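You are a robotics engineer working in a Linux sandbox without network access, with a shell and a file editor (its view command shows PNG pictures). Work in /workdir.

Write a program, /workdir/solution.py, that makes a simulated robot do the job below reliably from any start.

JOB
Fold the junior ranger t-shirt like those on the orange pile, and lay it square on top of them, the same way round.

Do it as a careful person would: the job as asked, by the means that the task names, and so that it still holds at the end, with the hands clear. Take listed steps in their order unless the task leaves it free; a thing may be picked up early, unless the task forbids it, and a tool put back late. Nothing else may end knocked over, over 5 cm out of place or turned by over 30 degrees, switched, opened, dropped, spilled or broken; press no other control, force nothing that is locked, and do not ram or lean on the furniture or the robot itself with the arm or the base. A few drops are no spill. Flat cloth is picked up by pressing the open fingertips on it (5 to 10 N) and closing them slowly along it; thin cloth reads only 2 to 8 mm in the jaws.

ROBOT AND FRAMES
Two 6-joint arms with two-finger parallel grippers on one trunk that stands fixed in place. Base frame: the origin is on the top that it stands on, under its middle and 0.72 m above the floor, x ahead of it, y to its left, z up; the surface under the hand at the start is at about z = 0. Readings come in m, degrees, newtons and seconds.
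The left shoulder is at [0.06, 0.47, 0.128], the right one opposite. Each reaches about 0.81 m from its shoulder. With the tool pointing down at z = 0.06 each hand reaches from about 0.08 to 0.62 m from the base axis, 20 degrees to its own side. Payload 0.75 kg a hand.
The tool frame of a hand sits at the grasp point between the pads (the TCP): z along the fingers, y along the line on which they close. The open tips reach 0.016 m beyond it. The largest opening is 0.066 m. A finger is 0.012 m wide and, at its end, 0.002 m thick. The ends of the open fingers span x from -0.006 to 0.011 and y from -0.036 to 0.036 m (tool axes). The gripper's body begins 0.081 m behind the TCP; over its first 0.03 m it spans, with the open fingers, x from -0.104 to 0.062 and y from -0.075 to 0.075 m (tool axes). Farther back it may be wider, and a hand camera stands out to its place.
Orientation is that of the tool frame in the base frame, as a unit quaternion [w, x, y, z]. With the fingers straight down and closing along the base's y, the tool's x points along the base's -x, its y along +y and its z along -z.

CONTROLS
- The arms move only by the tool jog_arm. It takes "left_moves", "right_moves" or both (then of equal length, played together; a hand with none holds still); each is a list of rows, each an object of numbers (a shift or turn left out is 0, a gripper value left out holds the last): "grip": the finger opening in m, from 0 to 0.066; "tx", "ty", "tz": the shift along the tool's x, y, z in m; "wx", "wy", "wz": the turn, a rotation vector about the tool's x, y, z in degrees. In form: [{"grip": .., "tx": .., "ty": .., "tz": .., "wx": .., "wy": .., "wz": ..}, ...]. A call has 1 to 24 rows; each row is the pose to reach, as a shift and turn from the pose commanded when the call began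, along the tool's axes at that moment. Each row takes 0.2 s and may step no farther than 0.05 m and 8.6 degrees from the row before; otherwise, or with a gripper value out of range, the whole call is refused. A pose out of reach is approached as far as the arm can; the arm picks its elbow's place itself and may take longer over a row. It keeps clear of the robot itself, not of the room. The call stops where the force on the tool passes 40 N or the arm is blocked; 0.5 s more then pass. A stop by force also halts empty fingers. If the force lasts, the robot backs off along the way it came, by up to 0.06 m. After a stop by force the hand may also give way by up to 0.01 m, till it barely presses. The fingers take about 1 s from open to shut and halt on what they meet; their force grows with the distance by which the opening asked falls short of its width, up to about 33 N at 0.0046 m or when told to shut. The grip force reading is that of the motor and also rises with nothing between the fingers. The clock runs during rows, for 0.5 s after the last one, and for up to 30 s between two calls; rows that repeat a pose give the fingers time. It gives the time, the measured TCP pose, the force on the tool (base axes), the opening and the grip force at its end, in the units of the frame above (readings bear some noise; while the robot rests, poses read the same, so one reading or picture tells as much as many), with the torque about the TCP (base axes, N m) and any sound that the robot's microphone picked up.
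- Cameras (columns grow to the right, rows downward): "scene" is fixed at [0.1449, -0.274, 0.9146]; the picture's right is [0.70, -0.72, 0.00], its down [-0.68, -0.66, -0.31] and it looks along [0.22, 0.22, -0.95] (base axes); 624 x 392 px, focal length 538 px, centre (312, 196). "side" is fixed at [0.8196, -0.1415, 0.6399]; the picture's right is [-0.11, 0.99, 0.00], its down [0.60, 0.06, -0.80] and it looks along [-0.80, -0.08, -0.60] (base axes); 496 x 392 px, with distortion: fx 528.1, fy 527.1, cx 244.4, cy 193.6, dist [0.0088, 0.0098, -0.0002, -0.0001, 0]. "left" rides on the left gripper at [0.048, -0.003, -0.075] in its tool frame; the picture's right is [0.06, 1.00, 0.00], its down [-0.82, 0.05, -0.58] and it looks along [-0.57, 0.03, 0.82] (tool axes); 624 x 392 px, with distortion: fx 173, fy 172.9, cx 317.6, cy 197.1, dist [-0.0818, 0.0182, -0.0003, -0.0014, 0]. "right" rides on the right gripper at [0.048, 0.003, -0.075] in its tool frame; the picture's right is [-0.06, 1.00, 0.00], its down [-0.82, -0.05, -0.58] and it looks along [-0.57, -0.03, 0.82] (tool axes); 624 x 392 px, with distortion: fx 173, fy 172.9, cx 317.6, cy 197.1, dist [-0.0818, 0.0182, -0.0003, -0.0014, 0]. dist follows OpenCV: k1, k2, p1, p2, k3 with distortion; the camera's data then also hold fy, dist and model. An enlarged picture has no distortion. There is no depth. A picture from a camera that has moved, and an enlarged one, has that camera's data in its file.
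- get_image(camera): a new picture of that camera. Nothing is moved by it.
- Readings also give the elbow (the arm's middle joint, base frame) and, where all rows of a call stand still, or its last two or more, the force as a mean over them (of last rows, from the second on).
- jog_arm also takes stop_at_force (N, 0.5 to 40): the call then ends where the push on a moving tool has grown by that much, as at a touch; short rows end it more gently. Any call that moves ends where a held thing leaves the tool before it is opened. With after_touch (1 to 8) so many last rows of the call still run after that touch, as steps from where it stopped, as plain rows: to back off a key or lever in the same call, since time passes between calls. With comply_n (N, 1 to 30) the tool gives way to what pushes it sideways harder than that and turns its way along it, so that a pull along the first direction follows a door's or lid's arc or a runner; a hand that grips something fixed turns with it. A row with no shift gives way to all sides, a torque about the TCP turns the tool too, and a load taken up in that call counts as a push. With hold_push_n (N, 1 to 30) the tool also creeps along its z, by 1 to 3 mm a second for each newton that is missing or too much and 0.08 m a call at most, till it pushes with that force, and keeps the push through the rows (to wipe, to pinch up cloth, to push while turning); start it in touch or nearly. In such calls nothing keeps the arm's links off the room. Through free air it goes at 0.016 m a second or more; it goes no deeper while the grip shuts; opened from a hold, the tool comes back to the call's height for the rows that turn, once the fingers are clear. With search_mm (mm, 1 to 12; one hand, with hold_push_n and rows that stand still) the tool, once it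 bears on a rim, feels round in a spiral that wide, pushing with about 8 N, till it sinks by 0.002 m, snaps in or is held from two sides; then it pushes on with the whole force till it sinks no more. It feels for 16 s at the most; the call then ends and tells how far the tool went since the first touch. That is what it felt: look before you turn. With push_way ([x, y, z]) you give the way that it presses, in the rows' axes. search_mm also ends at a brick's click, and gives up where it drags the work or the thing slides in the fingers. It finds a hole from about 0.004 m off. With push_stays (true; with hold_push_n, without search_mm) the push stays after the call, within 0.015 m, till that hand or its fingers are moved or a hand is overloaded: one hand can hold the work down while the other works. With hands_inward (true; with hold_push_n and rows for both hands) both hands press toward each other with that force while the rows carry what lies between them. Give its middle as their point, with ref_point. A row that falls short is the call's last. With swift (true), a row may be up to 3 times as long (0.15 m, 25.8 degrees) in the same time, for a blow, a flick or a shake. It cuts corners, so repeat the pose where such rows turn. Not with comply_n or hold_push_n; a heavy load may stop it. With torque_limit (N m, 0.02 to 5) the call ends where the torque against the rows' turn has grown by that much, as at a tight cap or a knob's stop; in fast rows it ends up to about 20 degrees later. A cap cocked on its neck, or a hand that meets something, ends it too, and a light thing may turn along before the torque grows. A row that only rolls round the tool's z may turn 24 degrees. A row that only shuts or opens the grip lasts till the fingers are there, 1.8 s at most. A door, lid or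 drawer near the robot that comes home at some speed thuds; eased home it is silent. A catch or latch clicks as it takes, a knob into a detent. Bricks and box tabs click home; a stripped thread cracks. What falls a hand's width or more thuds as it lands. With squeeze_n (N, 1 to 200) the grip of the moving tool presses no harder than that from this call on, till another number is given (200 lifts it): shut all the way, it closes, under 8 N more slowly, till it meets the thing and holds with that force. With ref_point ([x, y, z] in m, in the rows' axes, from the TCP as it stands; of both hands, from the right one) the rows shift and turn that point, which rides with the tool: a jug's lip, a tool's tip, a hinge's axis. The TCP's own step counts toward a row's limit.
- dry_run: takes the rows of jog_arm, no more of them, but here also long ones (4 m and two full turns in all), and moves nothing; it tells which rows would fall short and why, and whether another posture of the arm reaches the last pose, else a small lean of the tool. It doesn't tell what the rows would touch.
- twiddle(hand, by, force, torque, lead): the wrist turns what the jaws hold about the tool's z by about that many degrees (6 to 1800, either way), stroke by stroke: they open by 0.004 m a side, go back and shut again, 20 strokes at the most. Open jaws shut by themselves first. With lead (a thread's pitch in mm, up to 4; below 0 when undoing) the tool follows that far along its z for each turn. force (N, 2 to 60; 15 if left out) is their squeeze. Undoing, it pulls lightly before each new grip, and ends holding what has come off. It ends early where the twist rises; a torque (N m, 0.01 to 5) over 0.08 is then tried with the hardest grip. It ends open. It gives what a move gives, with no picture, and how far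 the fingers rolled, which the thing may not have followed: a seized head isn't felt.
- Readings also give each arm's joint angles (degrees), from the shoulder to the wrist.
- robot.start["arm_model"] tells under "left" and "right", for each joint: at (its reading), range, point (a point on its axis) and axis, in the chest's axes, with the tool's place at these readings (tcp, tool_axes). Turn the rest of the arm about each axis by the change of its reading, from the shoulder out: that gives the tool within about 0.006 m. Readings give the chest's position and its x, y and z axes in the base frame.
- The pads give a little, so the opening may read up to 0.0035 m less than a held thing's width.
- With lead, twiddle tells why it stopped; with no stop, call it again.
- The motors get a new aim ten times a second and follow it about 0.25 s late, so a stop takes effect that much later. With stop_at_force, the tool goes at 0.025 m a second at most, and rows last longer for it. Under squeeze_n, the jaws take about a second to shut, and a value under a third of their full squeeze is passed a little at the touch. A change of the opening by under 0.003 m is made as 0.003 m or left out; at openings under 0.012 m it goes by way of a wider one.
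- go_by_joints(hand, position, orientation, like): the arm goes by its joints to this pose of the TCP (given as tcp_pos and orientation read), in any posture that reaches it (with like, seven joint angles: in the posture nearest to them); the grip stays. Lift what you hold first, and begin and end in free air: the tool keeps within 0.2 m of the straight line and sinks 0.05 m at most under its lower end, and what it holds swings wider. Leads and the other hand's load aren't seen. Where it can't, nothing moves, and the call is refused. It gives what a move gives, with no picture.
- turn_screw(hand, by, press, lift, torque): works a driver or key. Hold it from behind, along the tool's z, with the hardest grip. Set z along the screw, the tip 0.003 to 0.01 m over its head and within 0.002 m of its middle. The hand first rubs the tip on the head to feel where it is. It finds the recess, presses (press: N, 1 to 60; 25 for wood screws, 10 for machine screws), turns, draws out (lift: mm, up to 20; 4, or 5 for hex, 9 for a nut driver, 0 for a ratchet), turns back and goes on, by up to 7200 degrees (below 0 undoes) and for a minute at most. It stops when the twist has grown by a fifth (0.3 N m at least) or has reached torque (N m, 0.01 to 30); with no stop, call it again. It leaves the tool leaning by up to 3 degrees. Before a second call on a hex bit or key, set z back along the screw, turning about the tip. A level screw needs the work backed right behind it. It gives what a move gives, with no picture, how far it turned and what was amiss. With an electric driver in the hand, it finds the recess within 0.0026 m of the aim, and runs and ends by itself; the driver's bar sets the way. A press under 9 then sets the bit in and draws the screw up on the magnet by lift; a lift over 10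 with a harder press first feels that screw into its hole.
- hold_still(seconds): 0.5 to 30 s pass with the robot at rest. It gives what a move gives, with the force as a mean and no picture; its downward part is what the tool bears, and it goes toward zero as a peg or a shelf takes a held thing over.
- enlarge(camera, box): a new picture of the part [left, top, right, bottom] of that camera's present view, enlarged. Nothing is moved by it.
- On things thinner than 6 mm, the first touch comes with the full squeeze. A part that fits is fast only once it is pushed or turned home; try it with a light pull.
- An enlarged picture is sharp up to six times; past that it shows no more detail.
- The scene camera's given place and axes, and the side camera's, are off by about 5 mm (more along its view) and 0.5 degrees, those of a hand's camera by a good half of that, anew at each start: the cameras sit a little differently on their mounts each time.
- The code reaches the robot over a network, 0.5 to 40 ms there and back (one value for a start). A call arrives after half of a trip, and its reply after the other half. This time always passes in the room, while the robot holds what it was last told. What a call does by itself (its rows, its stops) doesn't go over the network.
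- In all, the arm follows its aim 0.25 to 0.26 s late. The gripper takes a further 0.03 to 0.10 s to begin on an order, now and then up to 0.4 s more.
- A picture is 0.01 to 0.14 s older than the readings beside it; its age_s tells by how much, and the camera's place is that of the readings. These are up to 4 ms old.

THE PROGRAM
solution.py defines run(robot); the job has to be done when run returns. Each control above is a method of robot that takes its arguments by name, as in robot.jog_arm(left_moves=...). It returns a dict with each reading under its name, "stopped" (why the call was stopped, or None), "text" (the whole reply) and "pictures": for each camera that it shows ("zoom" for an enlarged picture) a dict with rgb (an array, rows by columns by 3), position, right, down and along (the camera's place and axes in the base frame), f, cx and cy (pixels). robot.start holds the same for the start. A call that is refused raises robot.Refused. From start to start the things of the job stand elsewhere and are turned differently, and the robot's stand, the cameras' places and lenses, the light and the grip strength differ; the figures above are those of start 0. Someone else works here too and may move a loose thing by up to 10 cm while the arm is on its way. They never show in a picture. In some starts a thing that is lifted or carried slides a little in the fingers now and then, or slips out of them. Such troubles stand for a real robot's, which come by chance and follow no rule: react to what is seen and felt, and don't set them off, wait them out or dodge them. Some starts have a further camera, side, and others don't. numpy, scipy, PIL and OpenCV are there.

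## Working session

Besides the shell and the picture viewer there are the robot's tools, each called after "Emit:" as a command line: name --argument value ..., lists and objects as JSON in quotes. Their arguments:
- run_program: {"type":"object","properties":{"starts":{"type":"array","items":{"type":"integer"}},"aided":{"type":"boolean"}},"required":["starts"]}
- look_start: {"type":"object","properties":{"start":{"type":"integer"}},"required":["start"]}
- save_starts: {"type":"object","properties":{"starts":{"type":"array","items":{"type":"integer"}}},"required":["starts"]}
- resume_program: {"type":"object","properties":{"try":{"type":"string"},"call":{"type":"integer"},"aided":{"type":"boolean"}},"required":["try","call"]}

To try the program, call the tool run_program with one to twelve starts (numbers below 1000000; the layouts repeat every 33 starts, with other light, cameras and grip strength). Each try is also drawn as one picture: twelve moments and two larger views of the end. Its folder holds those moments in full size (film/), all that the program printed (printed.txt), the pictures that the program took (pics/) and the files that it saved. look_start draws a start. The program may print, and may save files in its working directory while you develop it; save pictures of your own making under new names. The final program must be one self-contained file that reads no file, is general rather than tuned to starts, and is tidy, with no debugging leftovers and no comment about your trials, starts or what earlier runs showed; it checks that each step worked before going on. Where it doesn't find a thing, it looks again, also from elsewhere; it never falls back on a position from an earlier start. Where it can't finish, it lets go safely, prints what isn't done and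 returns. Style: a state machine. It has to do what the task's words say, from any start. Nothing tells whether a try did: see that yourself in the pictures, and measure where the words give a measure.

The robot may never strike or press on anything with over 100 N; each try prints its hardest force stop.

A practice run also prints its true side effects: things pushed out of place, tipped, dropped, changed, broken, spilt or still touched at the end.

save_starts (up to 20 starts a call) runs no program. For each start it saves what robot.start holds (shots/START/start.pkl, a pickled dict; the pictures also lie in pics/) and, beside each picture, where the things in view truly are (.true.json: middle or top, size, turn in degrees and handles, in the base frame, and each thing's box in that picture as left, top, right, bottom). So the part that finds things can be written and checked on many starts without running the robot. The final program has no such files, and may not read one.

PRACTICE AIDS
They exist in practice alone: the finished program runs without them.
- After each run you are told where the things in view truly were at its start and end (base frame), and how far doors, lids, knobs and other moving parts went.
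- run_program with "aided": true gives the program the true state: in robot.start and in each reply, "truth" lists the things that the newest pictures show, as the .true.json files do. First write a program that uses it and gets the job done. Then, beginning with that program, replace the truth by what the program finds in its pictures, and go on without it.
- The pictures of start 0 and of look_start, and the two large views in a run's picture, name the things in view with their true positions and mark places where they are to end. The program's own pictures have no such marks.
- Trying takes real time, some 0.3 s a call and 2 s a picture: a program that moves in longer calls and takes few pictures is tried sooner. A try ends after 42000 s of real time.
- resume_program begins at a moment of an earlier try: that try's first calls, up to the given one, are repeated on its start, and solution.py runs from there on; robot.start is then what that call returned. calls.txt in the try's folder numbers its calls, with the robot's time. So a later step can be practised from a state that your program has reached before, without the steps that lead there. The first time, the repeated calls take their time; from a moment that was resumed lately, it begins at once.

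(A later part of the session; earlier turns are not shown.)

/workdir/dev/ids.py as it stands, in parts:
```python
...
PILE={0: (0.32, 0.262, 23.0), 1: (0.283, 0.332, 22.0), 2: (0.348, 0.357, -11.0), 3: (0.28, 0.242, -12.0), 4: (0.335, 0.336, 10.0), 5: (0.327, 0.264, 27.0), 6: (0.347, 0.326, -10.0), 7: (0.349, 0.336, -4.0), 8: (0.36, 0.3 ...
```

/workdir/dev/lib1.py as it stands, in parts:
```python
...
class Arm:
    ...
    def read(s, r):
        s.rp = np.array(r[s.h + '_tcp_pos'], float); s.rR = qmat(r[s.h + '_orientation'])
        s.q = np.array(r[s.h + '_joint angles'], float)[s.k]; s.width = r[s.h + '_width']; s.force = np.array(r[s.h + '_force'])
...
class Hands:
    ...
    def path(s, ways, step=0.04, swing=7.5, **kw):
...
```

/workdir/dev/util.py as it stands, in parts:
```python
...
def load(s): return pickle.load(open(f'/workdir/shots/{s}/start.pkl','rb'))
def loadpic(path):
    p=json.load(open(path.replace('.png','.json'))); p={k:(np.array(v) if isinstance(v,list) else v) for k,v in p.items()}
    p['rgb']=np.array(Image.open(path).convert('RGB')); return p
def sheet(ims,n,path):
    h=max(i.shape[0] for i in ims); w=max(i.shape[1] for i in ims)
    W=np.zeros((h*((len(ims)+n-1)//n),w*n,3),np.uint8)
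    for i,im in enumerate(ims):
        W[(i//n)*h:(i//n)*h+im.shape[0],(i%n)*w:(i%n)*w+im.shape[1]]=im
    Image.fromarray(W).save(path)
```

```bash
cd /workdir; cat dev/ex.py dev/e4.py dev/ids.py dev/util.py dev/stage.py dev/show.py
```

```text
def survey(H):
    H.go(left=((0.30,0.50,0.22),pose(0),0.05),right=((0.33,-0.52,0.22),pose(0),0.05),step=0.048)
    scene=H.pic('scene'); views=[]
    for l,r in ((((0.28,0.10,0.14),pose(-90)),((0.25,-0.28,0.14),pose(60))),(((0.42,0.04,0.09),pose(-168)),((0.12,-0.08,0.09),pose(12)))):
        H.go(left=(*l,None),right=(*r,None),step=0.048); views+=[H.pic('left'),H.pic('right')]
    keep=lambda P:(P[:,1]<0.135)&(P[:,0]>0)&(P[:,0]<0.54)&~((P[:,1]>0.09)&(P[:,0]>0.22)&(P[:,0]<0.35))
    x,n,r=calibrate(scene,views,keep); H.x=x
    H.arm['left'].off=x[6:12]; H.arm['right'].off=x[18:24]
    H.note('cal',np.degrees(x[6:12]),np.degrees(x[18:24]),n,r)
    E=[laid(placed(v,x),outline(v),0.002) for v in [scene]+views]
    P,N,G=(np.concatenate(t) for t in zip(*E)); k=(G<0.003); P,N=P[k],N[k]
    o=np.array([0.4905,-0.053]); ang=12.
    for gate in (0.025,0.008,0.004):
        a=way(ang)[:2]; b=way(ang+90)[:2]; u=(P-o)@a; v=(P-o)@b
        if gate==0.025: hw=0.166
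        kh=(abs(u)<gate)&(N@a>0.9); kl=(abs(v-hw)<gate)&(N@b>0.9)&(u>-0.24); kr=(abs(v+hw)<gate)&(N@b<-0.9)&(u>-0.24)
        A=np.r_[np.c_[np.ones(kh.sum()),0*u[kh],0*u[kh],-v[kh]],np.c_[0*u[kl],np.ones(kl.sum()),np.ones(kl.sum()),u[kl]],np.c_[0*u[kr],np.ones(kr.sum()),-np.ones(kr.sum()),u[kr]]]
        c=np.linalg.lstsq(A,np.r_[u[kh],v[kl],v[kr]],rcond=None)[0]; o=o+c[0]*a+c[1]*b; hw=c[2]; ang+=np.degrees(c[3])
    H.note('shirt',o,ang,hw)
    return np.r_[o,0],ang
def pinch(H,spots,opening=0.05,push=10,rows=2):
    H.path({h:[(p+UP*0.05,R,opening),(p+UP*0.028,R,opening)] for h,(p,R) in spots.items()},step=0.03); H.log('hover')
    hold=lambda gs:{h:[(H.arm[h].p,H.arm[h].R,g) for g in gs] for h in spots}
    H.play(hold([None]*6),hold_push_n=push); H.log('pressed')
    H.play(hold(np.linspace(opening,0,rows+1)[1:]),hold_push_n=push); H.log('shut')
    got={h:H.arm[h].true()[0] for h in spots}
    H.path({h:[(H.arm[h].p-H.arm[h].R[:,2]*0.045,None,None)] for h in spots},step=0.025); H.log('raised')
    for h in spots:
        a=H.arm[h]; z=a.cR[:,2]; a.cp=a.cp+z*((a.rp-a.cp)@z)
    return got
def snap(H,*cams):
    for c in cams or ('scene','side'):
        try: H.pic(c)
        except Exception as e: pass
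def edges(H,cams,z):
    E=[]
    for c in cams:
        v=H.pic(c); E.append(laid(placed(v,H.x),outline(v),z))
    P,N,G=(np.concatenate(t) for t in zip(*E)); k=G<0.003
    return P[k],N[k]
def side(P,N,p,q,gate=0.03):
    """straight edge near the segment p->q, cloth on its left"""
    p,q=np.array(p[:2]),np.array(q[:2])
    for g in (gate,gate/2,0.007,0.004):
        L=np.linalg.norm(q-p); t=(q-p)/L; n=np.array([t[1],-t[0]]); s=(P-p)@t/L; d=(P-p)@n
        k=(s>0)&(s<1)&(abs(d)<g)&(N@n>0.85)
        if k.sum()<10: return None
        c=np.linalg.lstsq(np.r_[np.c_[1-s[k],s[k]],[[1,-1]]],np.r_[d[k],0],rcond=None)[0]; p=p+c[0]*n; q=q+c[1]*n
    return np.r_[p,0],np.r_[q,0]
def cross(l,m):
    s=np.linalg.solve(np.c_[(l[1]-l[0])[:2],(m[0]-m[1])[:2]],(m[0]-l[0])[:2]); return l[0]+s[0]*(l[1]-l[0])
def sync(H,hs=HANDS):
    for h in hs: H.arm[h].cp=H.arm[h].rp.copy()
def release(H,hs,op=0.025,up=0.07):
    H.path({h:[(None,None,op)] for h in hs})
    A=H.arm; H.path({h:[(A[h].p-0.04*A[h].R[:,2],None,None),(A[h].p-0.04*A[h].R[:,2]+UP*up,None,None)] for h in hs},step=0.025); H.log('off')
VAR={1:(0.035,15,0.025,55,0.066),3:(0.035,10,0.025,55,0.045),6:(0.04,7,0.025,55,0.066),9:(0.045,15,0.025,55,0.045),0:(0.03,15,0.015,55,0.066),12:(0.04,20,0.025,55,0.045),
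     2:(0.035,15,0.025,35,0.066),4:(0.035,15,0.04,55,0.045),5:(0.05,7,0.015,35,0.066),7:(0.035,15,0.015,35,0.045),8:(0.045,10,0.04,55,0.066),10:(0.028,10,0.025,55,0.045)}
def run(robot):
    H=Hands(robot); S=which(robot); op,push,inset,ln,op3=VAR[S]; H.note(VAR[S]); A=H.arm
    o,ang=survey(H); a,b=way(ang),way(ang+90)
    pl,pr=o-inset*a+0.095*b,o-0.40*a+0.095*b
    got=pinch(H,{'left':(pl,A['left'].aim(pl+UP*0.05,ang-180,level=True)),'right':(pr,A['right'].aim(pr+UP*0.02,ang,-8,level=True))},op,push)
    snap(H,'left')
    if min(A[h].width for h in HANDS)<0.001: print('miss 1'); return
    L=np.linalg.norm((got['left']-got['right'])[:2])+0.002
    def line(hem,phi,z,roll,pl,rr=None):
        hem=np.array([*hem[:2],z]); sh=hem-L*way(phi); return (hem,A['left'].aim(hem,phi-180,pl,roll),None),(sh,A['right'].aim(sh,phi,0,-(roll if rr is None else rr)),None)
    def moves(ws,**kw):
        l,r=zip(*[line(*w) for w in ws]); H.path({'left':l,'right':r},**kw)
    h0=got['left'][:2]
    moves([(h0+[0.01,-0.01],ang+2,0.10,5,0),((0.46,0.01),ang+10,0.2,15,0),((0.45,0.01),ang+22,0.30,20,0),((0.44,0.03),50,0.37,25,0),((0.44,0.03),68,0.38,30,0),((0.45,0.03),86,0.38,35,0),((0.46,0.03),104,0.38,40,0)],step=0.04); H.log('turned'); snap(H,'left')
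    moves([((0.48,0.02),98,0.28,40,5),((0.41,0.02),98,0.17,ln,8,35),((0.35,0.02),98,0.09,ln,10,35)],step=0.025); H.log('half'); snap(H,'left'); sync(H)
    moves([((0.29,0.02),98,0.045,ln,12,35)],step=0.02); H.log('low'); snap(H,'left')
    moves([((0.25,0.02),98,0.033,min(ln,50),15,30),((0.22,0.02),98,0.022,min(ln,40),15,25)],step=0.015); H.log('down'); snap(H,'left','right')
    H1=A['left'].true()[0]*[1,1,0]; S1=A['right'].true()[0]*[1,1,0]; ang=heading(H1-S1); a,b=way(ang),way(ang+90)
    release(H,HANDS)
    H.go(left=(H1-0.19*b+UP*0.12,pose(ang-180,10),None),right=(S1-0.19*b+UP*0.12,pose(ang),None))
    P,N=edges(H,('scene','left','right'),0.005)
    f1=side(P,N,H1-0.03*a,S1+0.02*a); hem=side(P,N,H1+inset*a-0.22*b,H1+inset*a-0.04*b); H.note('f1',f1,'hem',hem)
    c=cross(f1,hem); ang=heading(f1[0]-f1[1]); a,b=way(ang),way(ang+90)
    pl,pr=c-inset*a-0.192*b,c-0.40*a-0.192*b
    got=pinch(H,{'left':(pl,A['left'].aim(pl+UP*0.05,ang-180,level=True)),'right':(pr,A['right'].aim(pr+UP*0.02,ang,0,level=True))},op,push)
    snap(H,'left')
    if min(A[h].width for h in HANDS)<0.001: print('miss 2'); return
    L=np.linalg.norm((got['left']-got['right'])[:2])+0.002
    at=lambda d,z,roll,rr=None:(c-inset*a-d*b,ang,z,-roll,10,None if rr is None else -rr)
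    moves([at(0.165,0.08,10),at(0.12,0.135,15),at(0.06,0.17,20),at(0.03,0.175,20)],step=0.025); H.log('open'); snap(H,'scene','side','left','right')
    moves([at(0.085,0.135,35),at(0.13,0.09,ln,35)],step=0.02); H.log('half'); snap(H,'left','right'); sync(H)
    moves([at(0.165,0.05,ln,35),at(0.19,0.035,min(ln,50),35),at(0.20,0.025,min(ln,40),30)],step=0.015); H.log('down'); snap(H,'left','right')
    release(H,HANDS)
    m=c-0.215*a-0.095*b
    H.go(left=(c-0.095*b+UP*0.14,pose(ang-180,10),None),right=(m+UP*0.16,pose(ang-90),None))
    P,N=edges(H,('scene','left','right'),0.007); snap(H,'side')
    f1=side(P,N,c-0.03*a,c-0.38*a); f2=side(P,N,c-0.38*a-0.195*b,c-0.03*a-0.195*b); hem=side(P,N,c-0.17*b,c-0.03*b); H.note('f1',f1,'f2',f2,'hem',hem)
    c1,c2=cross(f1,hem),cross(f2,hem); ang=heading(f1[0]-f1[1]+f2[1]-f2[0]); a,b=way(ang),way(ang+90); H.note('width',np.linalg.norm(c1-c2),np.linalg.norm(f1[1]-f2[0]))
    m=(c1+c2)/2-0.215*a
    H.go(left=((0.25,0.30,0.2),pose(-90),None)); snap(H,'scene')
    pinch(H,{'right':(m+UP*0.008,pose(ang-90))},op3,push); snap(H,'right')
    if A['right'].width<0.001: print('miss 3'); return
    def one(h,ws,**kw): H.path({h:[(np.array([*p[:2],z]),A[h].aim([*p[:2],z],phi-90,0,-roll),None) for p,phi,z,roll in ws]},**kw)
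    one('right',[(m,ang,0.26,0)],step=0.025); H.log('hang'); snap(H,'scene','side','right')
    one('right',[((0.25,-0.13),45,0.27,0),((0.16,-0.07),0,0.27,10)],step=0.03); snap(H,'scene','side')
    one('right',[((0.17,-0.05),0,0.21,20),((0.27,-0.04),0,0.11,30)],step=0.025); sync(H,['right']); snap(H,'scene','side')
    one('right',[((0.33,-0.04),0,0.05,40),((0.37,-0.04),0,0.03,40)],step=0.02); H.log('down'); snap(H,'right')
    e=A['right'].true()[0]*[1,1,0]
    release(H,['right'],0.03)
    H.go(right=((0.35,-0.45,0.2),pose(0),None),step=0.048); snap(H,'scene','side')
    H.go(left=(e+[-0.05,0.03,0.14],A['left'].aim(e+[-0.05,0.03,0.14],-90),None),step=0.048)
    P,N=edges(H,('scene','left'),0.01); ang=0; a,b=way(0),way(90)
    fo=side(P,N,e-0.07*b,e+0.07*b); f1=side(P,N,e-0.02*a+0.095*b,e-0.18*a+0.095*b); f2=side(P,N,e-0.18*a-0.095*b,e-0.02*a-0.095*b); H.note(fo,f1,f2)
    if fo is None or f1 is None or f2 is None: print('lost'); return
    e=(cross(fo,f1)+cross(fo,f2))/2; ang=heading(f1[0]-f1[1]+f2[1]-f2[0]); a=way(ang)
    g=e-0.018*a
    pinch(H,{'left':(g+UP*0.012,A['left'].aim(g+UP*0.05,ang-90,level=True))},0.06,8); snap(H,'left')
    if A['left'].width<0.001: print('miss 4'); return
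    px,py,pa=PILE[S]; pc=np.array([px,py,0]); d=way(pa)
    one('left',[(g-0.03*a,ang,0.13,10),(g-0.11*a,ang,0.24,10),(g-0.15*a,ang,0.31,0)],step=0.025); H.log('hang'); snap(H,'scene','side','left')
    one('left',[(pc-0.08*d,pa,0.31,15)],step=0.03); snap(H,'scene','side')
    one('left',[(pc-0.07*d,pa,0.245,25),(pc+0.025*d,pa,0.15,35)],step=0.025); sync(H,['left']); snap(H,'scene','side')
    one('left',[(pc+0.08*d,pa,0.095,45),(pc+0.11*d,pa,0.068,50)],step=0.02); H.log('down'); snap(H,'left')
    release(H,['left'],0.035)
    H.go(left=(pc+0.08*d+UP*0.24,pose(pa,-25),0.066)); snap(H,'left')
    H.go(left=((0.25,0.62,0.24),pose(0),None),step=0.048); snap(H)
IDS={0: [0.3501, 0.0391, 0.2045, 0.428, -0.3989, 0.248], 1: [0.3525, 0.0232, 0.2077, 0.304, -0.3475, 0.2853], 2: [0.288, 0.0071, 0.2045, 0.3759, -0.3594, 0.2831], 3: [0.35, 0.0441, 0.2046, 0.3118, -0.2789, 0.3012], 4: [0.3486, 0.0506, 0.2044, 0.3264, -0.3729, 0.3033], 5: [0.2879, 0.0092, 0.2049, 0.3741, -0.4206, 0.247], 6: [0.288, 0.0097, 0.2048, 0.2739, -0.2239, 0.3162], 7: [0.3496, 0.0426, 0.2046, 0.3284, -0.2583, 0.2665], 8: [0.3501, 0.0415, 0.2044, 0.3002, -0.2913, 0.3014], 9: [0.2887, 0.0049, 0.2044, 0.3, -0.2915, 0.2699], 10: [0.2875, 0.0146, 0.205, 0.3217, -0.3052, 0.3108], 11: [0.3523, 0.0244, 0.2042, 0.3526, -0.3325, 0.2668], 12: [0.2882, 0.001, 0.2049, 0.2791, -0.2163, 0.3192], 13: [0.2883, 0.012, 0.205, 0.2785, -0.2177, 0.3157], 14: [0.2879, 0.0006, 0.2043, 0.2693, -0.2299, 0.3341], 15: [0.3513, 0.0278, 0.2043, 0.3264, -0.3729, 0.2897], 16: [0.3495, 0.0456, 0.2045, 0.346, -0.3906, 0.24], 17: [0.3505, 0.0351, 0.2044, 0.355, -0.4018, 0.3011], 18: [0.2875, 0.0131, 0.2044, 0.3457, -0.3621, 0.2519], 19: [0.2878, 0.007, 0.2046, 0.4157, -0.3369, 0.2446], 20: [0.3506, 0.0363, 0.2044, 0.3066, -0.3188, 0.2441], 21: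 [0.2887, 0.001, 0.2047, 0.3301, -0.2565, 0.2866], 22: [0.2873, 0.012, 0.2045, 0.371, -0.3776, 0.3047], 23: [0.3486, 0.0483, 0.205, 0.3238, -0.3586, 0.2795], 24: [0.3511, 0.0332, 0.2044, 0.3103, -0.2811, 0.3323], 25: [0.2879, 0.0109, 0.2044, 0.3724, -0.4205, 0.2472], 26: [0.3508, 0.0319, 0.2041, 0.4205, -0.3745, 0.2577], 27: [0.3496, 0.0416, 0.2044, 0.3208, -0.2681, 0.2914], 28: [0.2883, -0.0081, 0.2044, 0.3393, -0.3217, 0.3102], 29: [0.2882, -0.0146, 0.2045, 0.3008, -0.2905, 0.2685], 30: [0.3487, 0.0476, 0.2047, 0.353, -0.3175, 0.3016], 31: [0.2879, 0.0054, 0.2044, 0.3531, -0.305, 0.2333], 32: [0.3521, 0.0211, 0.2044, 0.3145, -0.334, 0.2616]}
def which(robot):
    v=np.r_[robot.start["left_tcp_pos"],robot.start["right_tcp_pos"]]
    return min(IDS,key=lambda s:np.linalg.norm(v-IDS[s]))
PILE={0: (0.32, 0.262, 23.0), 1: (0.283, 0.332, 22.0), 2: (0.348, 0.357, -11.0), 3: (0.28, 0.242, -12.0), 4: (0.335, 0.336, 10.0), 5: (0.327, 0.264, 27.0), 6: (0.347, 0.326, -10.0), 7: (0.349, 0.336, -4.0), 8: (0.36, 0.339, -11.0), 9: (0.361, 0.287, 20.0), 10: (0.271, 0.313, 21.0), 11: (0.285, 0.318, -13.0), 12: (0.335, 0.38, 2.0), 13: (0.358, 0.368, 3.0), 14: (0.271, 0.258, -10.0), 15: (0.29, 0.304, -19.0), 16: (0.338, 0.371, -19.0), 17: (0.286, 0.334, 9.0), 18: (0.371, 0.34, 5.0), 19: (0.343, 0.284, 21.0), 20: (0.306, 0.282, 15.0), 21: (0.38, 0.366, 6.0), 22: (0.318, 0.295, 14.0), 23: (0.291, 0.358, -9.0), 24: (0.36, 0.348, -22.0), 25: (0.309, 0.281, 11.0), 26: (0.31, 0.275, 22.0), 27: (0.297, 0.356, -6.0), 28: (0.24, 0.3, -12.0), 29: (0.383, 0.362, 1.0), 30: (0.251, 0.279, -26.0), 31: (0.336, 0.246, 27.0), 32: (0.323, 0.246, 23.0)}
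import numpy as np, cv2, pickle, json
from PIL import Image, ImageDraw
def project(p, P):
    P=np.asarray(P,float); d=P-np.asarray(p['position'])
    z=d@np.asarray(p['along']); x=d@np.asarray(p['right'])/z; y=d@np.asarray(p['down'])/z
    r2=x*x+y*y
    if p.get('dist') is not None:
        k1,k2,p1,p2,k3=p['dist']
        r2c=np.minimum(r2,9)
        s=1+k1*r2c+k2*r2c**2+k3*r2c**3
        x,y=x*s+2*p1*x*y+p2*(r2+2*x*x), y*s+p1*(r2+2*y*y)+2*p2*x*y
    u=p['cx']+p['f']*x; v=p['cy']+p.get('fy',p['f'])*y
    bad=(z<=0.01)|(r2>6)
    return np.stack([np.where(bad,-1e4,u),np.where(bad,-1e4,v)],-1)
def top(p,z=0.0,x0=-0.1,x1=0.7,y0=-0.6,y1=0.6,res=0.0015):
    xs=np.arange(x1,x0,-res); ys=np.arange(y1,y0,-res)
    X,Y=np.meshgrid(xs,ys,indexing='ij')
    uv=project(p,np.stack([X,Y,np.full_like(X,z)],-1)).astype(np.float32)
    return cv2.remap(p['rgb'],uv[...,0]-0.5,uv[...,1]-0.5,cv2.INTER_LINEAR)
def grid(im,x0=-0.1,x1=0.7,y0=-0.6,y1=0.6,res=0.0015,step=0.1):
    im=im.copy()
    for x in np.arange(np.ceil(x0/step)*step,x1,step):
        r=int((x1-x)/res); cv2.line(im,(0,r),(im.shape[1],r),(0,255,255),1); cv2.putText(im,f'{x:.2f}',(2,r-2),0,0.35,(255,255,0))
    for y in np.arange(np.ceil(y0/step)*step,y1,step):
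        c=int((y1-y)/res); cv2.line(im,(c,0),(c,im.shape[0]),(0,255,255),1); cv2.putText(im,f'{y:.2f}',(c+2,12),0,0.35,(255,255,0))
    return im
def load(s): return pickle.load(open(f'/workdir/shots/{s}/start.pkl','rb'))
def loadpic(path):
    p=json.load(open(path.replace('.png','.json'))); p={k:(np.array(v) if isinstance(v,list) else v) for k,v in p.items()}
    p['rgb']=np.array(Image.open(path).convert('RGB')); return p
def sheet(ims,n,path):
    h=max(i.shape[0] for i in ims); w=max(i.shape[1] for i in ims)
    W=np.zeros((h*((len(ims)+n-1)//n),w*n,3),np.uint8)
    for i,im in enumerate(ims):
        W[(i//n)*h:(i//n)*h+im.shape[0],(i%n)*w:(i%n)*w+im.shape[1]]=im
    Image.fromarray(W).save(path)
import sys,glob; sys.path.insert(0,'/workdir/dev')
from util import *
run=sys.argv[1]; ims=[]
starts=sys.argv[4:]; idx=[int(i) for i in sys.argv[2].split(',')]
for s in starts:
    d=f'/workdir/runs/{run}_start{s}'; fs=sorted(glob.glob(d+'/pics/*_scene.png'))
    for i in idx:
        try: p=loadpic(fs[i]); im=top(p,0.01,0.08,0.58,-0.42,0.12,0.0018); t=fs[i].split('/')[-1][:3]
        except IndexError: im=np.zeros((278,300,3),np.uint8); t=''
        cv2.putText(im,s+':'+t,(5,im.shape[0]-8),0,0.5,(255,255,255),2); ims.append(im)
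sheet(ims,int(sys.argv[3]),'/tmp/a.png')
import sys,glob; sys.path.insert(0,'/workdir/dev')
from util import *
def tv(p,z=0.005): return grid(top(p,z,0.05,0.62,-0.45,0.2,0.0014),0.05,0.62,-0.45,0.2,0.0014)
if __name__=='__main__':
    run=sys.argv[1]; cam=sys.argv[2]; idx=[int(i) for i in sys.argv[3].split(',')]; n=int(sys.argv[4]); starts=sys.argv[5:]
    ims=[]
    for d in ([f'/workdir/runs/{run}_start{s}' for s in starts] or sorted(glob.glob(f'/workdir/runs/{run}_*'))):
        fs=sorted(glob.glob(d+f'/pics/*_{"scene" if cam=="top" else cam}.png'))
        for i in idx:
            try: p=loadpic(fs[i])
            except IndexError: continue
            im=tv(p) if cam=='top' else p['rgb'].copy()
            cv2.putText(im,d.split('start')[-1]+':'+fs[i].split('/')[-1][:3],(5,im.shape[0]-8),0,0.6,(255,255,255),2); ims.append(im)
    sheet(ims,n,'/tmp/a.png')
```

View /workdir/start0/pics/000_scene.png

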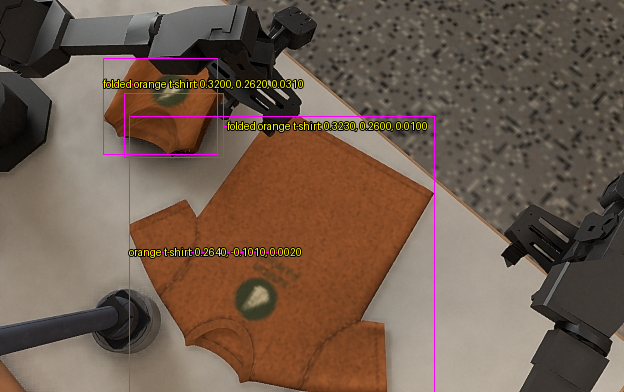

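View /workdir/start0/pics/000_side.png

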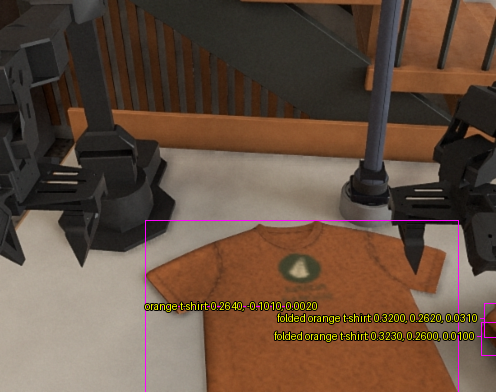

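```bash
cd /workdir; ls runs/007_start3/pics | grep png | tr '\n' ' '; cat runs/007_start3/log.txt | cut -c1-230; cat shots/0/pics/000_scene.true.json 2>/dev/null | head -60; ls shots/0 shots/0/pics
```

```text
000_left.png 000_right.png 000_scene.png 000_side.png 002_scene.png 004_left.png 005_right.png 008_left.png 009_right.png 015_left.png 018_left.png 020_left.png 023_left.png 025_left.png 026_right.png 031_scene.png 032_left.png 033_right.png 039_left.png 041_scene.png 042_side.png 043_left.png 044_right.png 046_left.png 047_right.png 049_left.png 050_right.png 055_scene.png 056_left.png 057_right.png 058_side.png 060_scene.png 066_right.png 068_scene.png 069_side.png 070_right.png 072_scene.png 073_side.png 075_scene.png 076_side.png 078_right.png 083_scene.png 084_side.png 086_scene.png 087_left.png 093_left.png 095_scene.png 096_side.png 097_left.png 099_scene.png 100_side.png 102_scene.png 103_side.png 105_left.png 110_left.png 112_scene.png 113_side.png (0.035, 10, 0.025, 55, 0.045)
cal [-1.344 -0.611 -0.001  0.533  0.285 -2.573] [-0.403 -0.536 -0.453  2.663 -2.294 -0.44 ] [183, 127, 258, 182] 0.5181499019643983
shirt [ 0.501 -0.044] 12.591181222233702 0.16735732852937305
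[  13s 10] hover  | l [0.456 0.04  0.035] e[ 0 -3  7] r[-1.   0.  -0.2] F[ 1 -1  4] w35.0 | r [ 0.093 -0.039  0.029] e[ 3 -1  1] r[ 0.  -0.5 -0.3] F[0 1 4] w35.0
[  39s 12] pressed  | l [0.458 0.038 0.024] e[ 2 -5 -4] r[-1.6 -0.6 -0.1] F[ 2 -4 13] w35.3 | r [ 0.093 -0.037  0.022] e[ 3  2 -6] r[ 0.7 -0.5 -0.5] F[ 1 -2 14] w35.3
[ 159s 18] shut  | l [0.46  0.038 0.024] e[ 4 -5 -4] r[-1.5 -1.2 -0.1] F[-2  3 13] w7.3 | r [ 0.093 -0.036  0.022] e[ 3  2 -6] r[ 1.  -0.6 -0.4] F[ 1  3 14] w4.5
[ 187s 19] raised  | l [0.455 0.043 0.047] e[  2   0 -26] r[0.3 0.4 0.1] F[ 0  0 -2] w3.1 | r [ 0.094 -0.042  0.047] e[ -3  -5 -26] r[-1.8 -0.4  0.4] F[ 0  0 -8] w3.9
[ 274s 25] turned  | l [0.458 0.031 0.386] e[-2  1  6] r[ 0.1  0.4 -0.3] F[-7 16 -9] w3.1 | r [ 0.549 -0.334  0.388] e[-2  1  8] r[0.  0.7 0.5] F[-9 -2 -7] w3.9
[ 322s 28] half  | l [0.352 0.018 0.1  ] e[ 2 -2 10] r[-0.3 -0.3 -0.1] F[ 0 -3  2] w3.1 | r [ 0.403 -0.352  0.102] e[ 1  1 12] r[0.1 0.6 0. ] F[ 9  4 -1] w3.9
[ 345s 30] low  | l [0.288 0.019 0.047] e[-2 -1  2] r[-0.5 -0.3  0.1] F[1 0 3] w3.1 | r [ 0.345 -0.35   0.05 ] e[3 3 5] r[ 0.5 -0.3 -0.3] F[2 2 5] w3.9
[ 372s 32] down  | l [0.227 0.019 0.026] e[ 7 -1  4] r[-0.2 -2.  -0.1] F[ 2 -6  5] w3.4 | r [ 0.277 -0.349  0.024] e[4 3 2] r[ 0.3 -0.4  0. ] F[ 7  4 -3] w4.5
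[ 405s 35] off  | l [0.194 0.03  0.108] e[ -1   3 -14] r[ 1.3 -0.5  0.1] F[ 0 -1 -6] w24.9 | r [ 0.254 -0.355  0.123] e[-2 -1 -5] r[-0.3  0.6  0.3] F[ 0  2 -7] w25.5
f1 (array([ 0.223, -0.012,  0.   ]), array([ 0.269, -0.33 ,  0.   ])) hem (array([0.442, 0.075, 0.   ]), array([0.264, 0.049, 0.   ]))
[ 411s 38] hover  | l [0.407 0.046 0.03 ] e[-2  0  2] r[-0.8 -0.3  0.2] F[-1  1  3] w35.0 | r [ 0.461 -0.323  0.031] e[-2  3  3] r[ 0.3 -0.3  0. ] F[1 2 4] w35.3
[ 433s 40] pressed  | l [0.409 0.043 0.024] e[ 0 -2 -4] r[-1.3 -0.7  0.2] F[ 4 -5 15] w35.3 | r [ 0.464 -0.322  0.023] e[ 1  4 -5] r[ 0.6 -1.2  0. ] F[ 2  2 15] w35.0
[ 538s 46] shut  | l [0.406 0.04  0.024] e[-3 -5 -4] r[-1.4 -0.9 -0. ] F[-2  3 12] w3.1 | r [ 0.463 -0.322  0.023] e[ 0  4 -5] r[ 0.5 -1.1  0.2] F[-1  1 13] w5.0
[ 563s 48] raised  | l [0.403 0.048 0.039] e[ -6   2 -34] r[ 1.   1.2 -0.1] F[ 1 -2 -5] w3.1 | r [ 0.455 -0.323  0.049] e[ -7   3 -24] r[0.  1.5 0.1] F[ 0  0 -6] w3.1
[ 600s 50] open  | l [0.247 0.023 0.183] e[-2  1  8] r[ 0.8  0.1 -0.2] F[  9 -14   2] w3.1 | r [ 0.303 -0.341  0.183] e[1 2 8] r[0.  0.1 0.1] F[10  4  0] w2.8
[ 638s 52] half  | l [0.344 0.037 0.107] e[-4  1 17] r[ 0.  -0.4  0.3] F[-14  12   0] w3.1 | r [ 0.396 -0.325  0.101] e[-5  4 11] r[ 0.2  0.4 -0. ] F[-11  -3   1] w2.8
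[ 678s 55] down  | l [0.413 0.041 0.024] e[-4 -5 -1] r[-0.7  1.1  0.2] F[ 13 -11   6] w3.4 | r [ 0.471 -0.32   0.025] e[ 1 -1  0] r[ 0.1  0.4 -0.1] F[4 2 3] w3.1
UNREACH left [0.438 0.059 0.103] 0.043094761063637355 [ 36.  68.  14.  38. 115. -28.]
UNREACH left [0.438 0.059 0.127] 0.11062481128657889 [ 36.  70.  14.  44. 126. -17.]
[ 725s 58] off  | l [0.439 0.062 0.097] e[  1   3 -30] r[-0.2 -0.1 -0.1] F[-5  4  1] w25.2 | r [ 0.488 -0.319  0.09 ] e[ -1  -3 -39] r[-0.3  1.8  0.5] F[ 0  0 -6] w24.9
f1 (array([0.225, 0.014, 0.   ]), array([ 0.281, -0.332,  0.   ])) f2 (array([ 0.469, -0.305,  0.   ]), array([0.412, 0.041, 0.   ])) hem (array([0.385, 0.06 , 0.   ]), array([0.245, 0.045, 0.   ]))
width 0.18896054271805207 0.18966746773402818
[ 739s 64] hover  | l [0.249 0.299 0.166] e[ -1  -1 -34] r[-1.3  0.3  0.5] F[ 5 -5  0] w25.2 | r [ 0.351 -0.16   0.023] e[  2   0 -13] r[ 0.8 -0.9  0.3] F[ 0  2 21] w45.1
[ 765s 66] pressed  | l [0.249 0.299 0.166] e[ -1  -1 -34] r[-1.3  0.3  0.5] F[ 5 -5  0] w25.2 | r [ 0.351 -0.16   0.023] e[  2   0 -13] r[ 0.8 -0.9  0.2] F[ 1  2 12] w45.1
[ 858s 73] shut  | l [0.248 0.299 0.166] e[ -2  -1 -34] r[-1.2  0.3  0.5] F[ 4 -3 -1] w25.2 | r [ 0.352 -0.161  0.023] e[  3  -1 -13] r[ 0.8 -0.9  0. ] F[ 0  0 12] w4.5
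[ 868s 74] raised  | l [0.248 0.299 0.166] e[ -2  -1 -34] r[-1.2  0.3  0.5] F[ 4 -4  0] w25.2 | r [ 0.345 -0.167  0.048] e[ -4  -7 -33] r[-1.   0.9  0.2] F[ 0  0 -8] w3.9
[ 888s 76] hang  | l [0.248 0.3   0.166] e[ -2   0 -34] r[-1.2  0.3  0.5] F[ 3 -3  0] w25.2 | r [ 0.347 -0.164  0.268] e[-2 -4  8] r[-0.1  0.   0.4] F[-7 -9 -9] w3.9
[ 964s 84] down  | l [0.248 0.3   0.166] e[ -2   0 -34] r[-1.2  0.3  0.5] F[ 3 -2 -1] w25.2 | r [ 0.367 -0.037  0.029] e[-3  3 -1] r[-0.2  0.3  0.5] F[-16 -14   2] w3.9
UNREACH right [ 0.39  -0.043  0.086] 0.054932935400323596 [ 43.  69.  14.  29. 122. 147.]
UNREACH right [ 0.39  -0.043  0.11 ] 0.08904881504756153 [ 43.  70.  14.  32. 126. 152.]
UNREACH right [ 0.39  -0.043  0.133] 0.11208066820916729 [ 44.  70.  14.  35. 126. 158.]
[ 989s 87] off  | l [0.248 0.3   0.166] e[ -2   0 -34] r[-1.2  0.3  0.7] F[ 2 -2  0] w25.2 | r [ 0.388 -0.041  0.063] e[ -2   2 -70] r[-0.1 -0.2  0.4] F[-6 -5  1] w30.0
(array([ 0.41 , -0.103,  0.   ]), array([0.363, 0.032, 0.   ])) (array([0.347, 0.052, 0.   ]), array([0.187, 0.069, 0.   ])) (array([ 0.19, -0.17,  0.  ]), array([ 0.34 , -0.099,  0.   ]))
[1006s 93] hover  | l [ 0.36  -0.019  0.027] e[  0  -6 -13] r[-2.1 -0.5 -0. ] F[-3  5 14] w60.2 | r [ 0.347 -0.447  0.128] e[ -3   3 -72] r[ 0.1  0.8 -0.5] F[8 0 1] w30.0
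[1030s 95] pressed  | l [ 0.359 -0.019  0.028] e[  0  -6 -12] r[-1.9 -0.5 -0. ] F[-6 10 10] w60.2 | r [ 0.347 -0.447  0.128] e[ -3   3 -72] r[ 0.1  0.8 -0.5] F[8 1 1] w30.0
[1078s 97] shut  | l [ 0.353 -0.023  0.027] e[ -6 -10 -13] r[-2.3 -0.4 -0.3] F[-2 -3 11] w7.0 | r [ 0.347 -0.447  0.128] e[ -3   3 -72] r[ 0.1  0.6 -0.5] F[6 1 0] w30.0
[1112s 98] raised  | l [ 0.354 -0.013  0.044] e[ -5   0 -41] r[0.5 1.  0. ] F[ 0  0 -4] w7.0 | r [ 0.347 -0.447  0.128] e[ -3   3 -72] r[ 0.1  0.6 -0.5] F[6 2 0] w30.0
[1195s 102] hang  | l [ 0.209 -0.042  0.31 ] e[-3 -3  0] r[ 1.2  0.5 -0.1] F[ 1 -4 -4] w6.7 | r [ 0.347 -0.447  0.128] e[ -3   3 -72] r[ 0.1  0.6 -0.5] F[5 1 0] w30.0
[1423s 109] down  | l [0.388 0.215 0.07 ] e[ 0 -5  2] r[-1.   0.4  0.5] F[-12   6   2] w6.2 | r [ 0.347 -0.447  0.128] e[ -3   3 -72] r[ 0.1  0.7 -0.6] F[3 1 0] w30.0
UNREACH left [0.416 0.213 0.096] 0.004185656667345548 [ 30.  52.  44.  16. 126. -67.]
UNREACH left [0.416 0.213 0.12 ] 0.025211611498675877 [ 30.  51.  40.  17. 126. -66.]
UNREACH left [0.416 0.213 0.143] 0.05276759073316284 [ 30.  52.  34.  18. 126. -64.]
UNREACH left [0.416 0.213 0.166] 0.11507956860780813 [ 30.  59.  14.  24. 126. -56.]
[1503s 112] off  | l [0.415 0.211 0.093] e[  0  -2 -74] r[-1.   0.2  0.4] F[-16   9   0] w35.3 | r [ 0.346 -0.447  0.128] e[ -4   3 -72] r[ 0.1  0.5 -0.6] F[4 1 0] w30.0
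UNREACH left [0.411 0.212 0.171] 0.06698305859570551 [ 30.  50.  31.  22. 126. -53.]
UNREACH left [0.407 0.213 0.177] 0.0454508869881598 [ 30.  46.  38.  21. 126. -48.]
UNREACH left [0.402 0.214 0.183] 0.0297089853517749 [ 30.  42.  43.  21. 126. -42.]
UNREACH left [0.398 0.216 0.189] 0.01682871487764321 [ 30.  39.  47.  20. 126. -35.]
UNREACH left [0.393 0.217 0.194] 0.00591193086120787 [ 30.  37.  50.  19. 126. -29.]
{"time_s": 0.0, "things": [{"name": "orange t-shirt", "centre": [0.264, -0.101, 0.002], "corners": [[0.456, 0.11, 0.002], [0.099, 0.122, 0.003], [0.204, -0.372, 0.003], [0.525, -0.216, 0.002]], "top_z": 0.008, "own_corners": [[0.525, -0.216, 0.002], [0.456, 0.11, 0.002], [0.099, 0.122, 0.003], [0.204, -0.372, 0.003]], "lies_open": 1.0, "neck": [0.066, -0.143, 0.002], "box": [129, 116, 434, 392]}, {"name": "folded orange t-shirt", "centre": [0.32, 0.262, 0.031], "size": [0.189, 0.229, 0.021], "yaw": 113.0, "tilt": 0, "foot_top_z": [0.021, 0.042], "box": [103, 58, 217, 154]}, {"name": "folded orange t-shirt", "centre": [0.323, 0.26, 0.01], "size": [0.189, 0.229, 0.021], "yaw": 110.0, "tilt": 0, "foot_top_z": [-0.002, 0.022], "box": [124, 93, 223, 157]}]}shots/0:
pics
start.pkl

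shots/0/pics:
000_left.json
000_left.png
000_left.true.json
000_right.json
000_right.png
000_right.true.json
000_scene.json
000_scene.png
000_scene.true.json
000_side.json
000_side.png
000_side.true.json
```

```bash
cd /workdir; cat > /tmp/v.py <<'E'
import sys; sys.path.insert(0,'/workdir/dev')
from util import *
d='/workdir/runs/007_start3/pics/'
ims=[]
for n in ['042_side','058_side','069_side','076_side','084_side','096_side']:
    im=loadpic(d+n+'.png')['rgb'].copy(); cv2.putText(im,n,(5,380),0,0.6,(255,255,255),2); ims.append(im)
sheet(ims,3,'/tmp/a.png')
E
python3 /tmp/v.py
```

```text
(no output)
```

View /tmp/a.png

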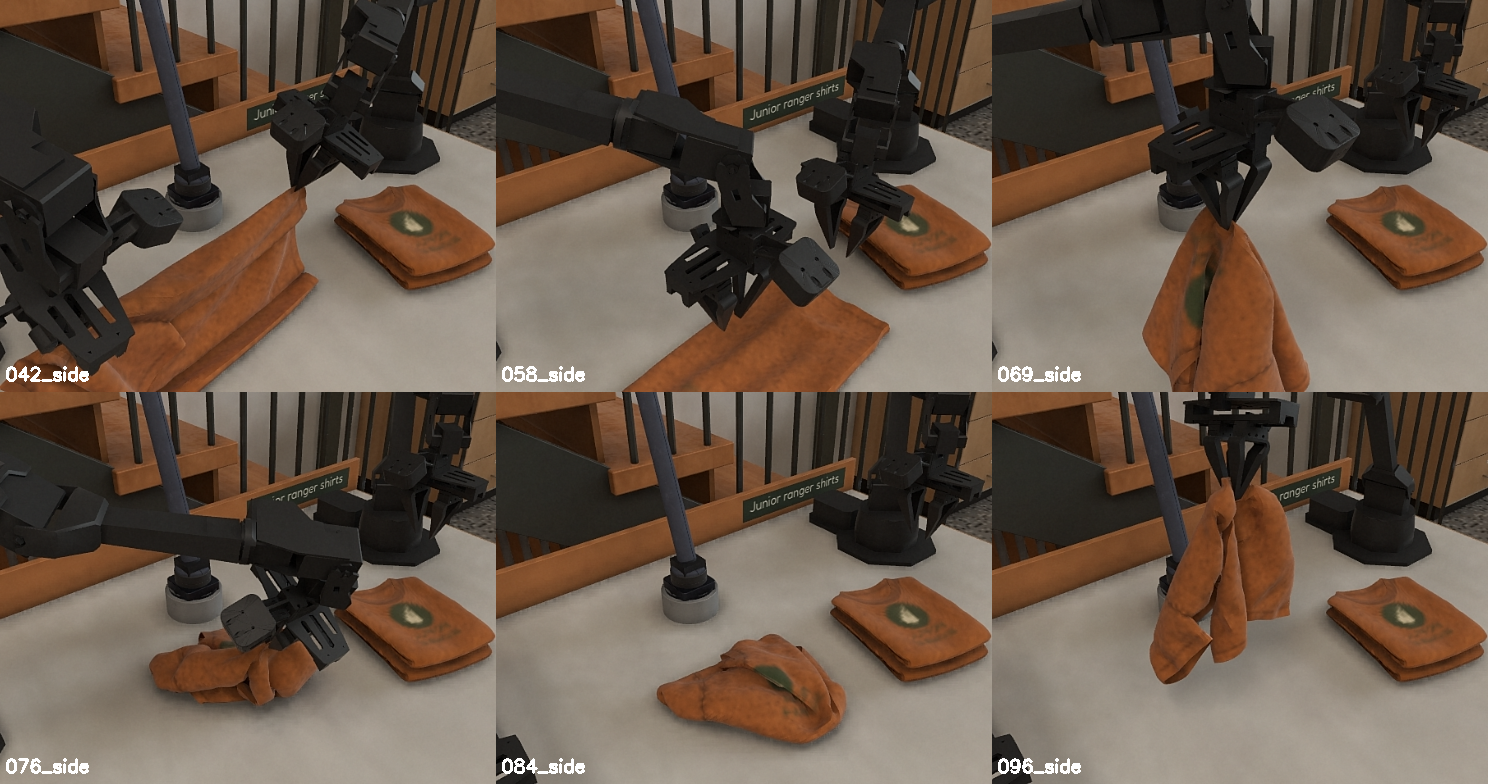

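```bash
cd /workdir; python3 - <<'E'
import sys; sys.path.insert(0,'dev')
from util import *
exec(open('dev/ids.py').read())
for s in range(33):
    st=load(s); P=st['pictures']
    print(s,PILE[s], np.round(P['side']['position'],2) if 'side' in P else '-', np.round(P['scene']['position'],2))
print(load(0)['arm_model']['left']['range'])
E
cat runs/007_start3/calls.txt | head -30; ls runs/007_start3
```

```text
0 (0.32, 0.262, 23.0) [ 0.82 -0.14  0.64] [ 0.14 -0.27  0.91]
1 (0.283, 0.332, 22.0) [ 0.73 -0.24  0.62] [ 0.01 -0.15  0.85]
2 (0.348, 0.357, -11.0) [ 0.66 -0.12  0.73] [ 0.05 -0.26  0.87]
3 (0.28, 0.242, -12.0) [ 0.67 -0.42  0.55] [ 0.13 -0.19  0.85]
4 (0.335, 0.336, 10.0) [ 0.66 -0.15  0.73] [-0.04 -0.32  0.85]
5 (0.327, 0.264, 27.0) [ 0.69 -0.52  0.64] [-0.02 -0.13  0.87]
6 (0.347, 0.326, -10.0) [ 0.7  -0.42  0.97] [-0.09 -0.14  0.78]
7 (0.349, 0.336, -4.0) [ 0.74 -0.28  0.52] [ 0.22 -0.07  0.85]
8 (0.36, 0.339, -11.0) [ 0.78 -0.08  0.52] [ 0.1  -0.23  0.84]
9 (0.361, 0.287, 20.0) [0.81 0.18 0.89] [ 0.04 -0.02  0.82]
10 (0.271, 0.313, 21.0) [ 1.   -0.27  0.82] [-0.05 -0.24  0.83]
11 (0.285, 0.318, -13.0) [ 0.73 -0.22  0.63] [ 0.04 -0.08  0.86]
12 (0.335, 0.38, 2.0) [ 0.73 -0.45  0.94] [ 0.08 -0.2   0.83]
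13 (0.358, 0.368, 3.0) [ 0.62 -0.15  0.65] [ 0.04 -0.08  0.82]
14 (0.271, 0.258, -10.0) [ 0.62 -0.09  0.66] [ 0.05 -0.11  0.84]
15 (0.29, 0.304, -19.0) [ 0.64 -0.57  0.57] [-0.07 -0.16  0.84]
16 (0.338, 0.371, -19.0) [ 0.72 -0.27  0.66] [ 0.15 -0.13  0.89]
17 (0.286, 0.334, 9.0) [ 0.76 -0.5   0.55] [-0.03 -0.21  0.88]
18 (0.371, 0.34, 5.0) [ 0.65 -0.48  0.61] [-0.05  0.08  1.17]
19 (0.343, 0.284, 21.0) [ 0.9  -0.61  0.87] [ 0.08 -0.17  0.88]
20 (0.306, 0.282, 15.0) [ 0.69 -0.26  0.64] [ 0.11 -0.02  0.84]
21 (0.38, 0.366, 6.0) [ 0.73 -0.23  0.56] [ 0.02 -0.08  0.83]
22 (0.318, 0.295, 14.0) [ 0.76 -0.18  0.66] [ 0.07 -0.23  0.9 ]
23 (0.291, 0.358, -9.0) [ 0.67 -0.08  0.7 ] [ 0.06 -0.28  0.86]
24 (0.36, 0.348, -22.0) [ 1.   -0.56  0.68] [ 0.14 -0.18  0.87]
25 (0.309, 0.281, 11.0) [ 0.82 -0.18  0.58] [0.08 0.04 0.85]
26 (0.31, 0.275, 22.0) [ 0.71 -0.2   0.73] [ 0.   -0.04  0.87]
27 (0.297, 0.356, -6.0) [ 0.67 -0.18  0.66] [ 0.07 -0.3   0.82]
28 (0.24, 0.3, -12.0) [ 0.76 -0.3   0.55] [-0.04 -0.33  0.82]
29 (0.383, 0.362, 1.0) [ 0.72 -0.3   0.53] [0.02 0.06 0.8 ]
30 (0.251, 0.279, -26.0) [ 0.75 -0.25  0.62] [ 0.11 -0.06  0.89]
31 (0.336, 0.246, 27.0) [ 0.93 -0.54  0.8 ] [ 0.06 -0.23  0.85]
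32 (0.323, 0.246, 23.0) [ 0.64 -0.25  0.7 ] [-0.05 -0.19  0.82]
[[-175.0, 175.0], [-104.0, 70.0], [0.0, 0.0], [2.0, 178.0], [-175.0, 175.0], [-105.0, 126.0], [-175.0, 175.0]]
1 2.6 s jog_arm
2 2.6 s get_image
3 5.5 s jog_arm
4 5.5 s get_image
5 5.5 s get_image
6 8.3 s jog_arm
7 8.3 s get_image
8 8.3 s get_image
9 9.8 s jog_arm
10 11.5 s jog_arm
11 17.7 s jog_arm
12 19.1 s jog_arm
13 19.1 s get_image
14 24.6 s jog_arm
15 24.6 s get_image
16 28.4 s jog_arm
17 28.4 s get_image
18 29.9 s jog_arm
19 29.9 s get_image
20 31.6 s jog_arm
21 31.6 s get_image
22 31.7 s get_image
23 33.7 s jog_arm
24 35.3 s jog_arm
25 37.0 s jog_arm
26 37.0 s get_image
27 37.0 s get_image
28 37.0 s get_image
29 38.5 s jog_arm
30 40.2 s jog_arm
calls.txt
film
film.png
log.txt
pics
printed.txt
solution.py
```

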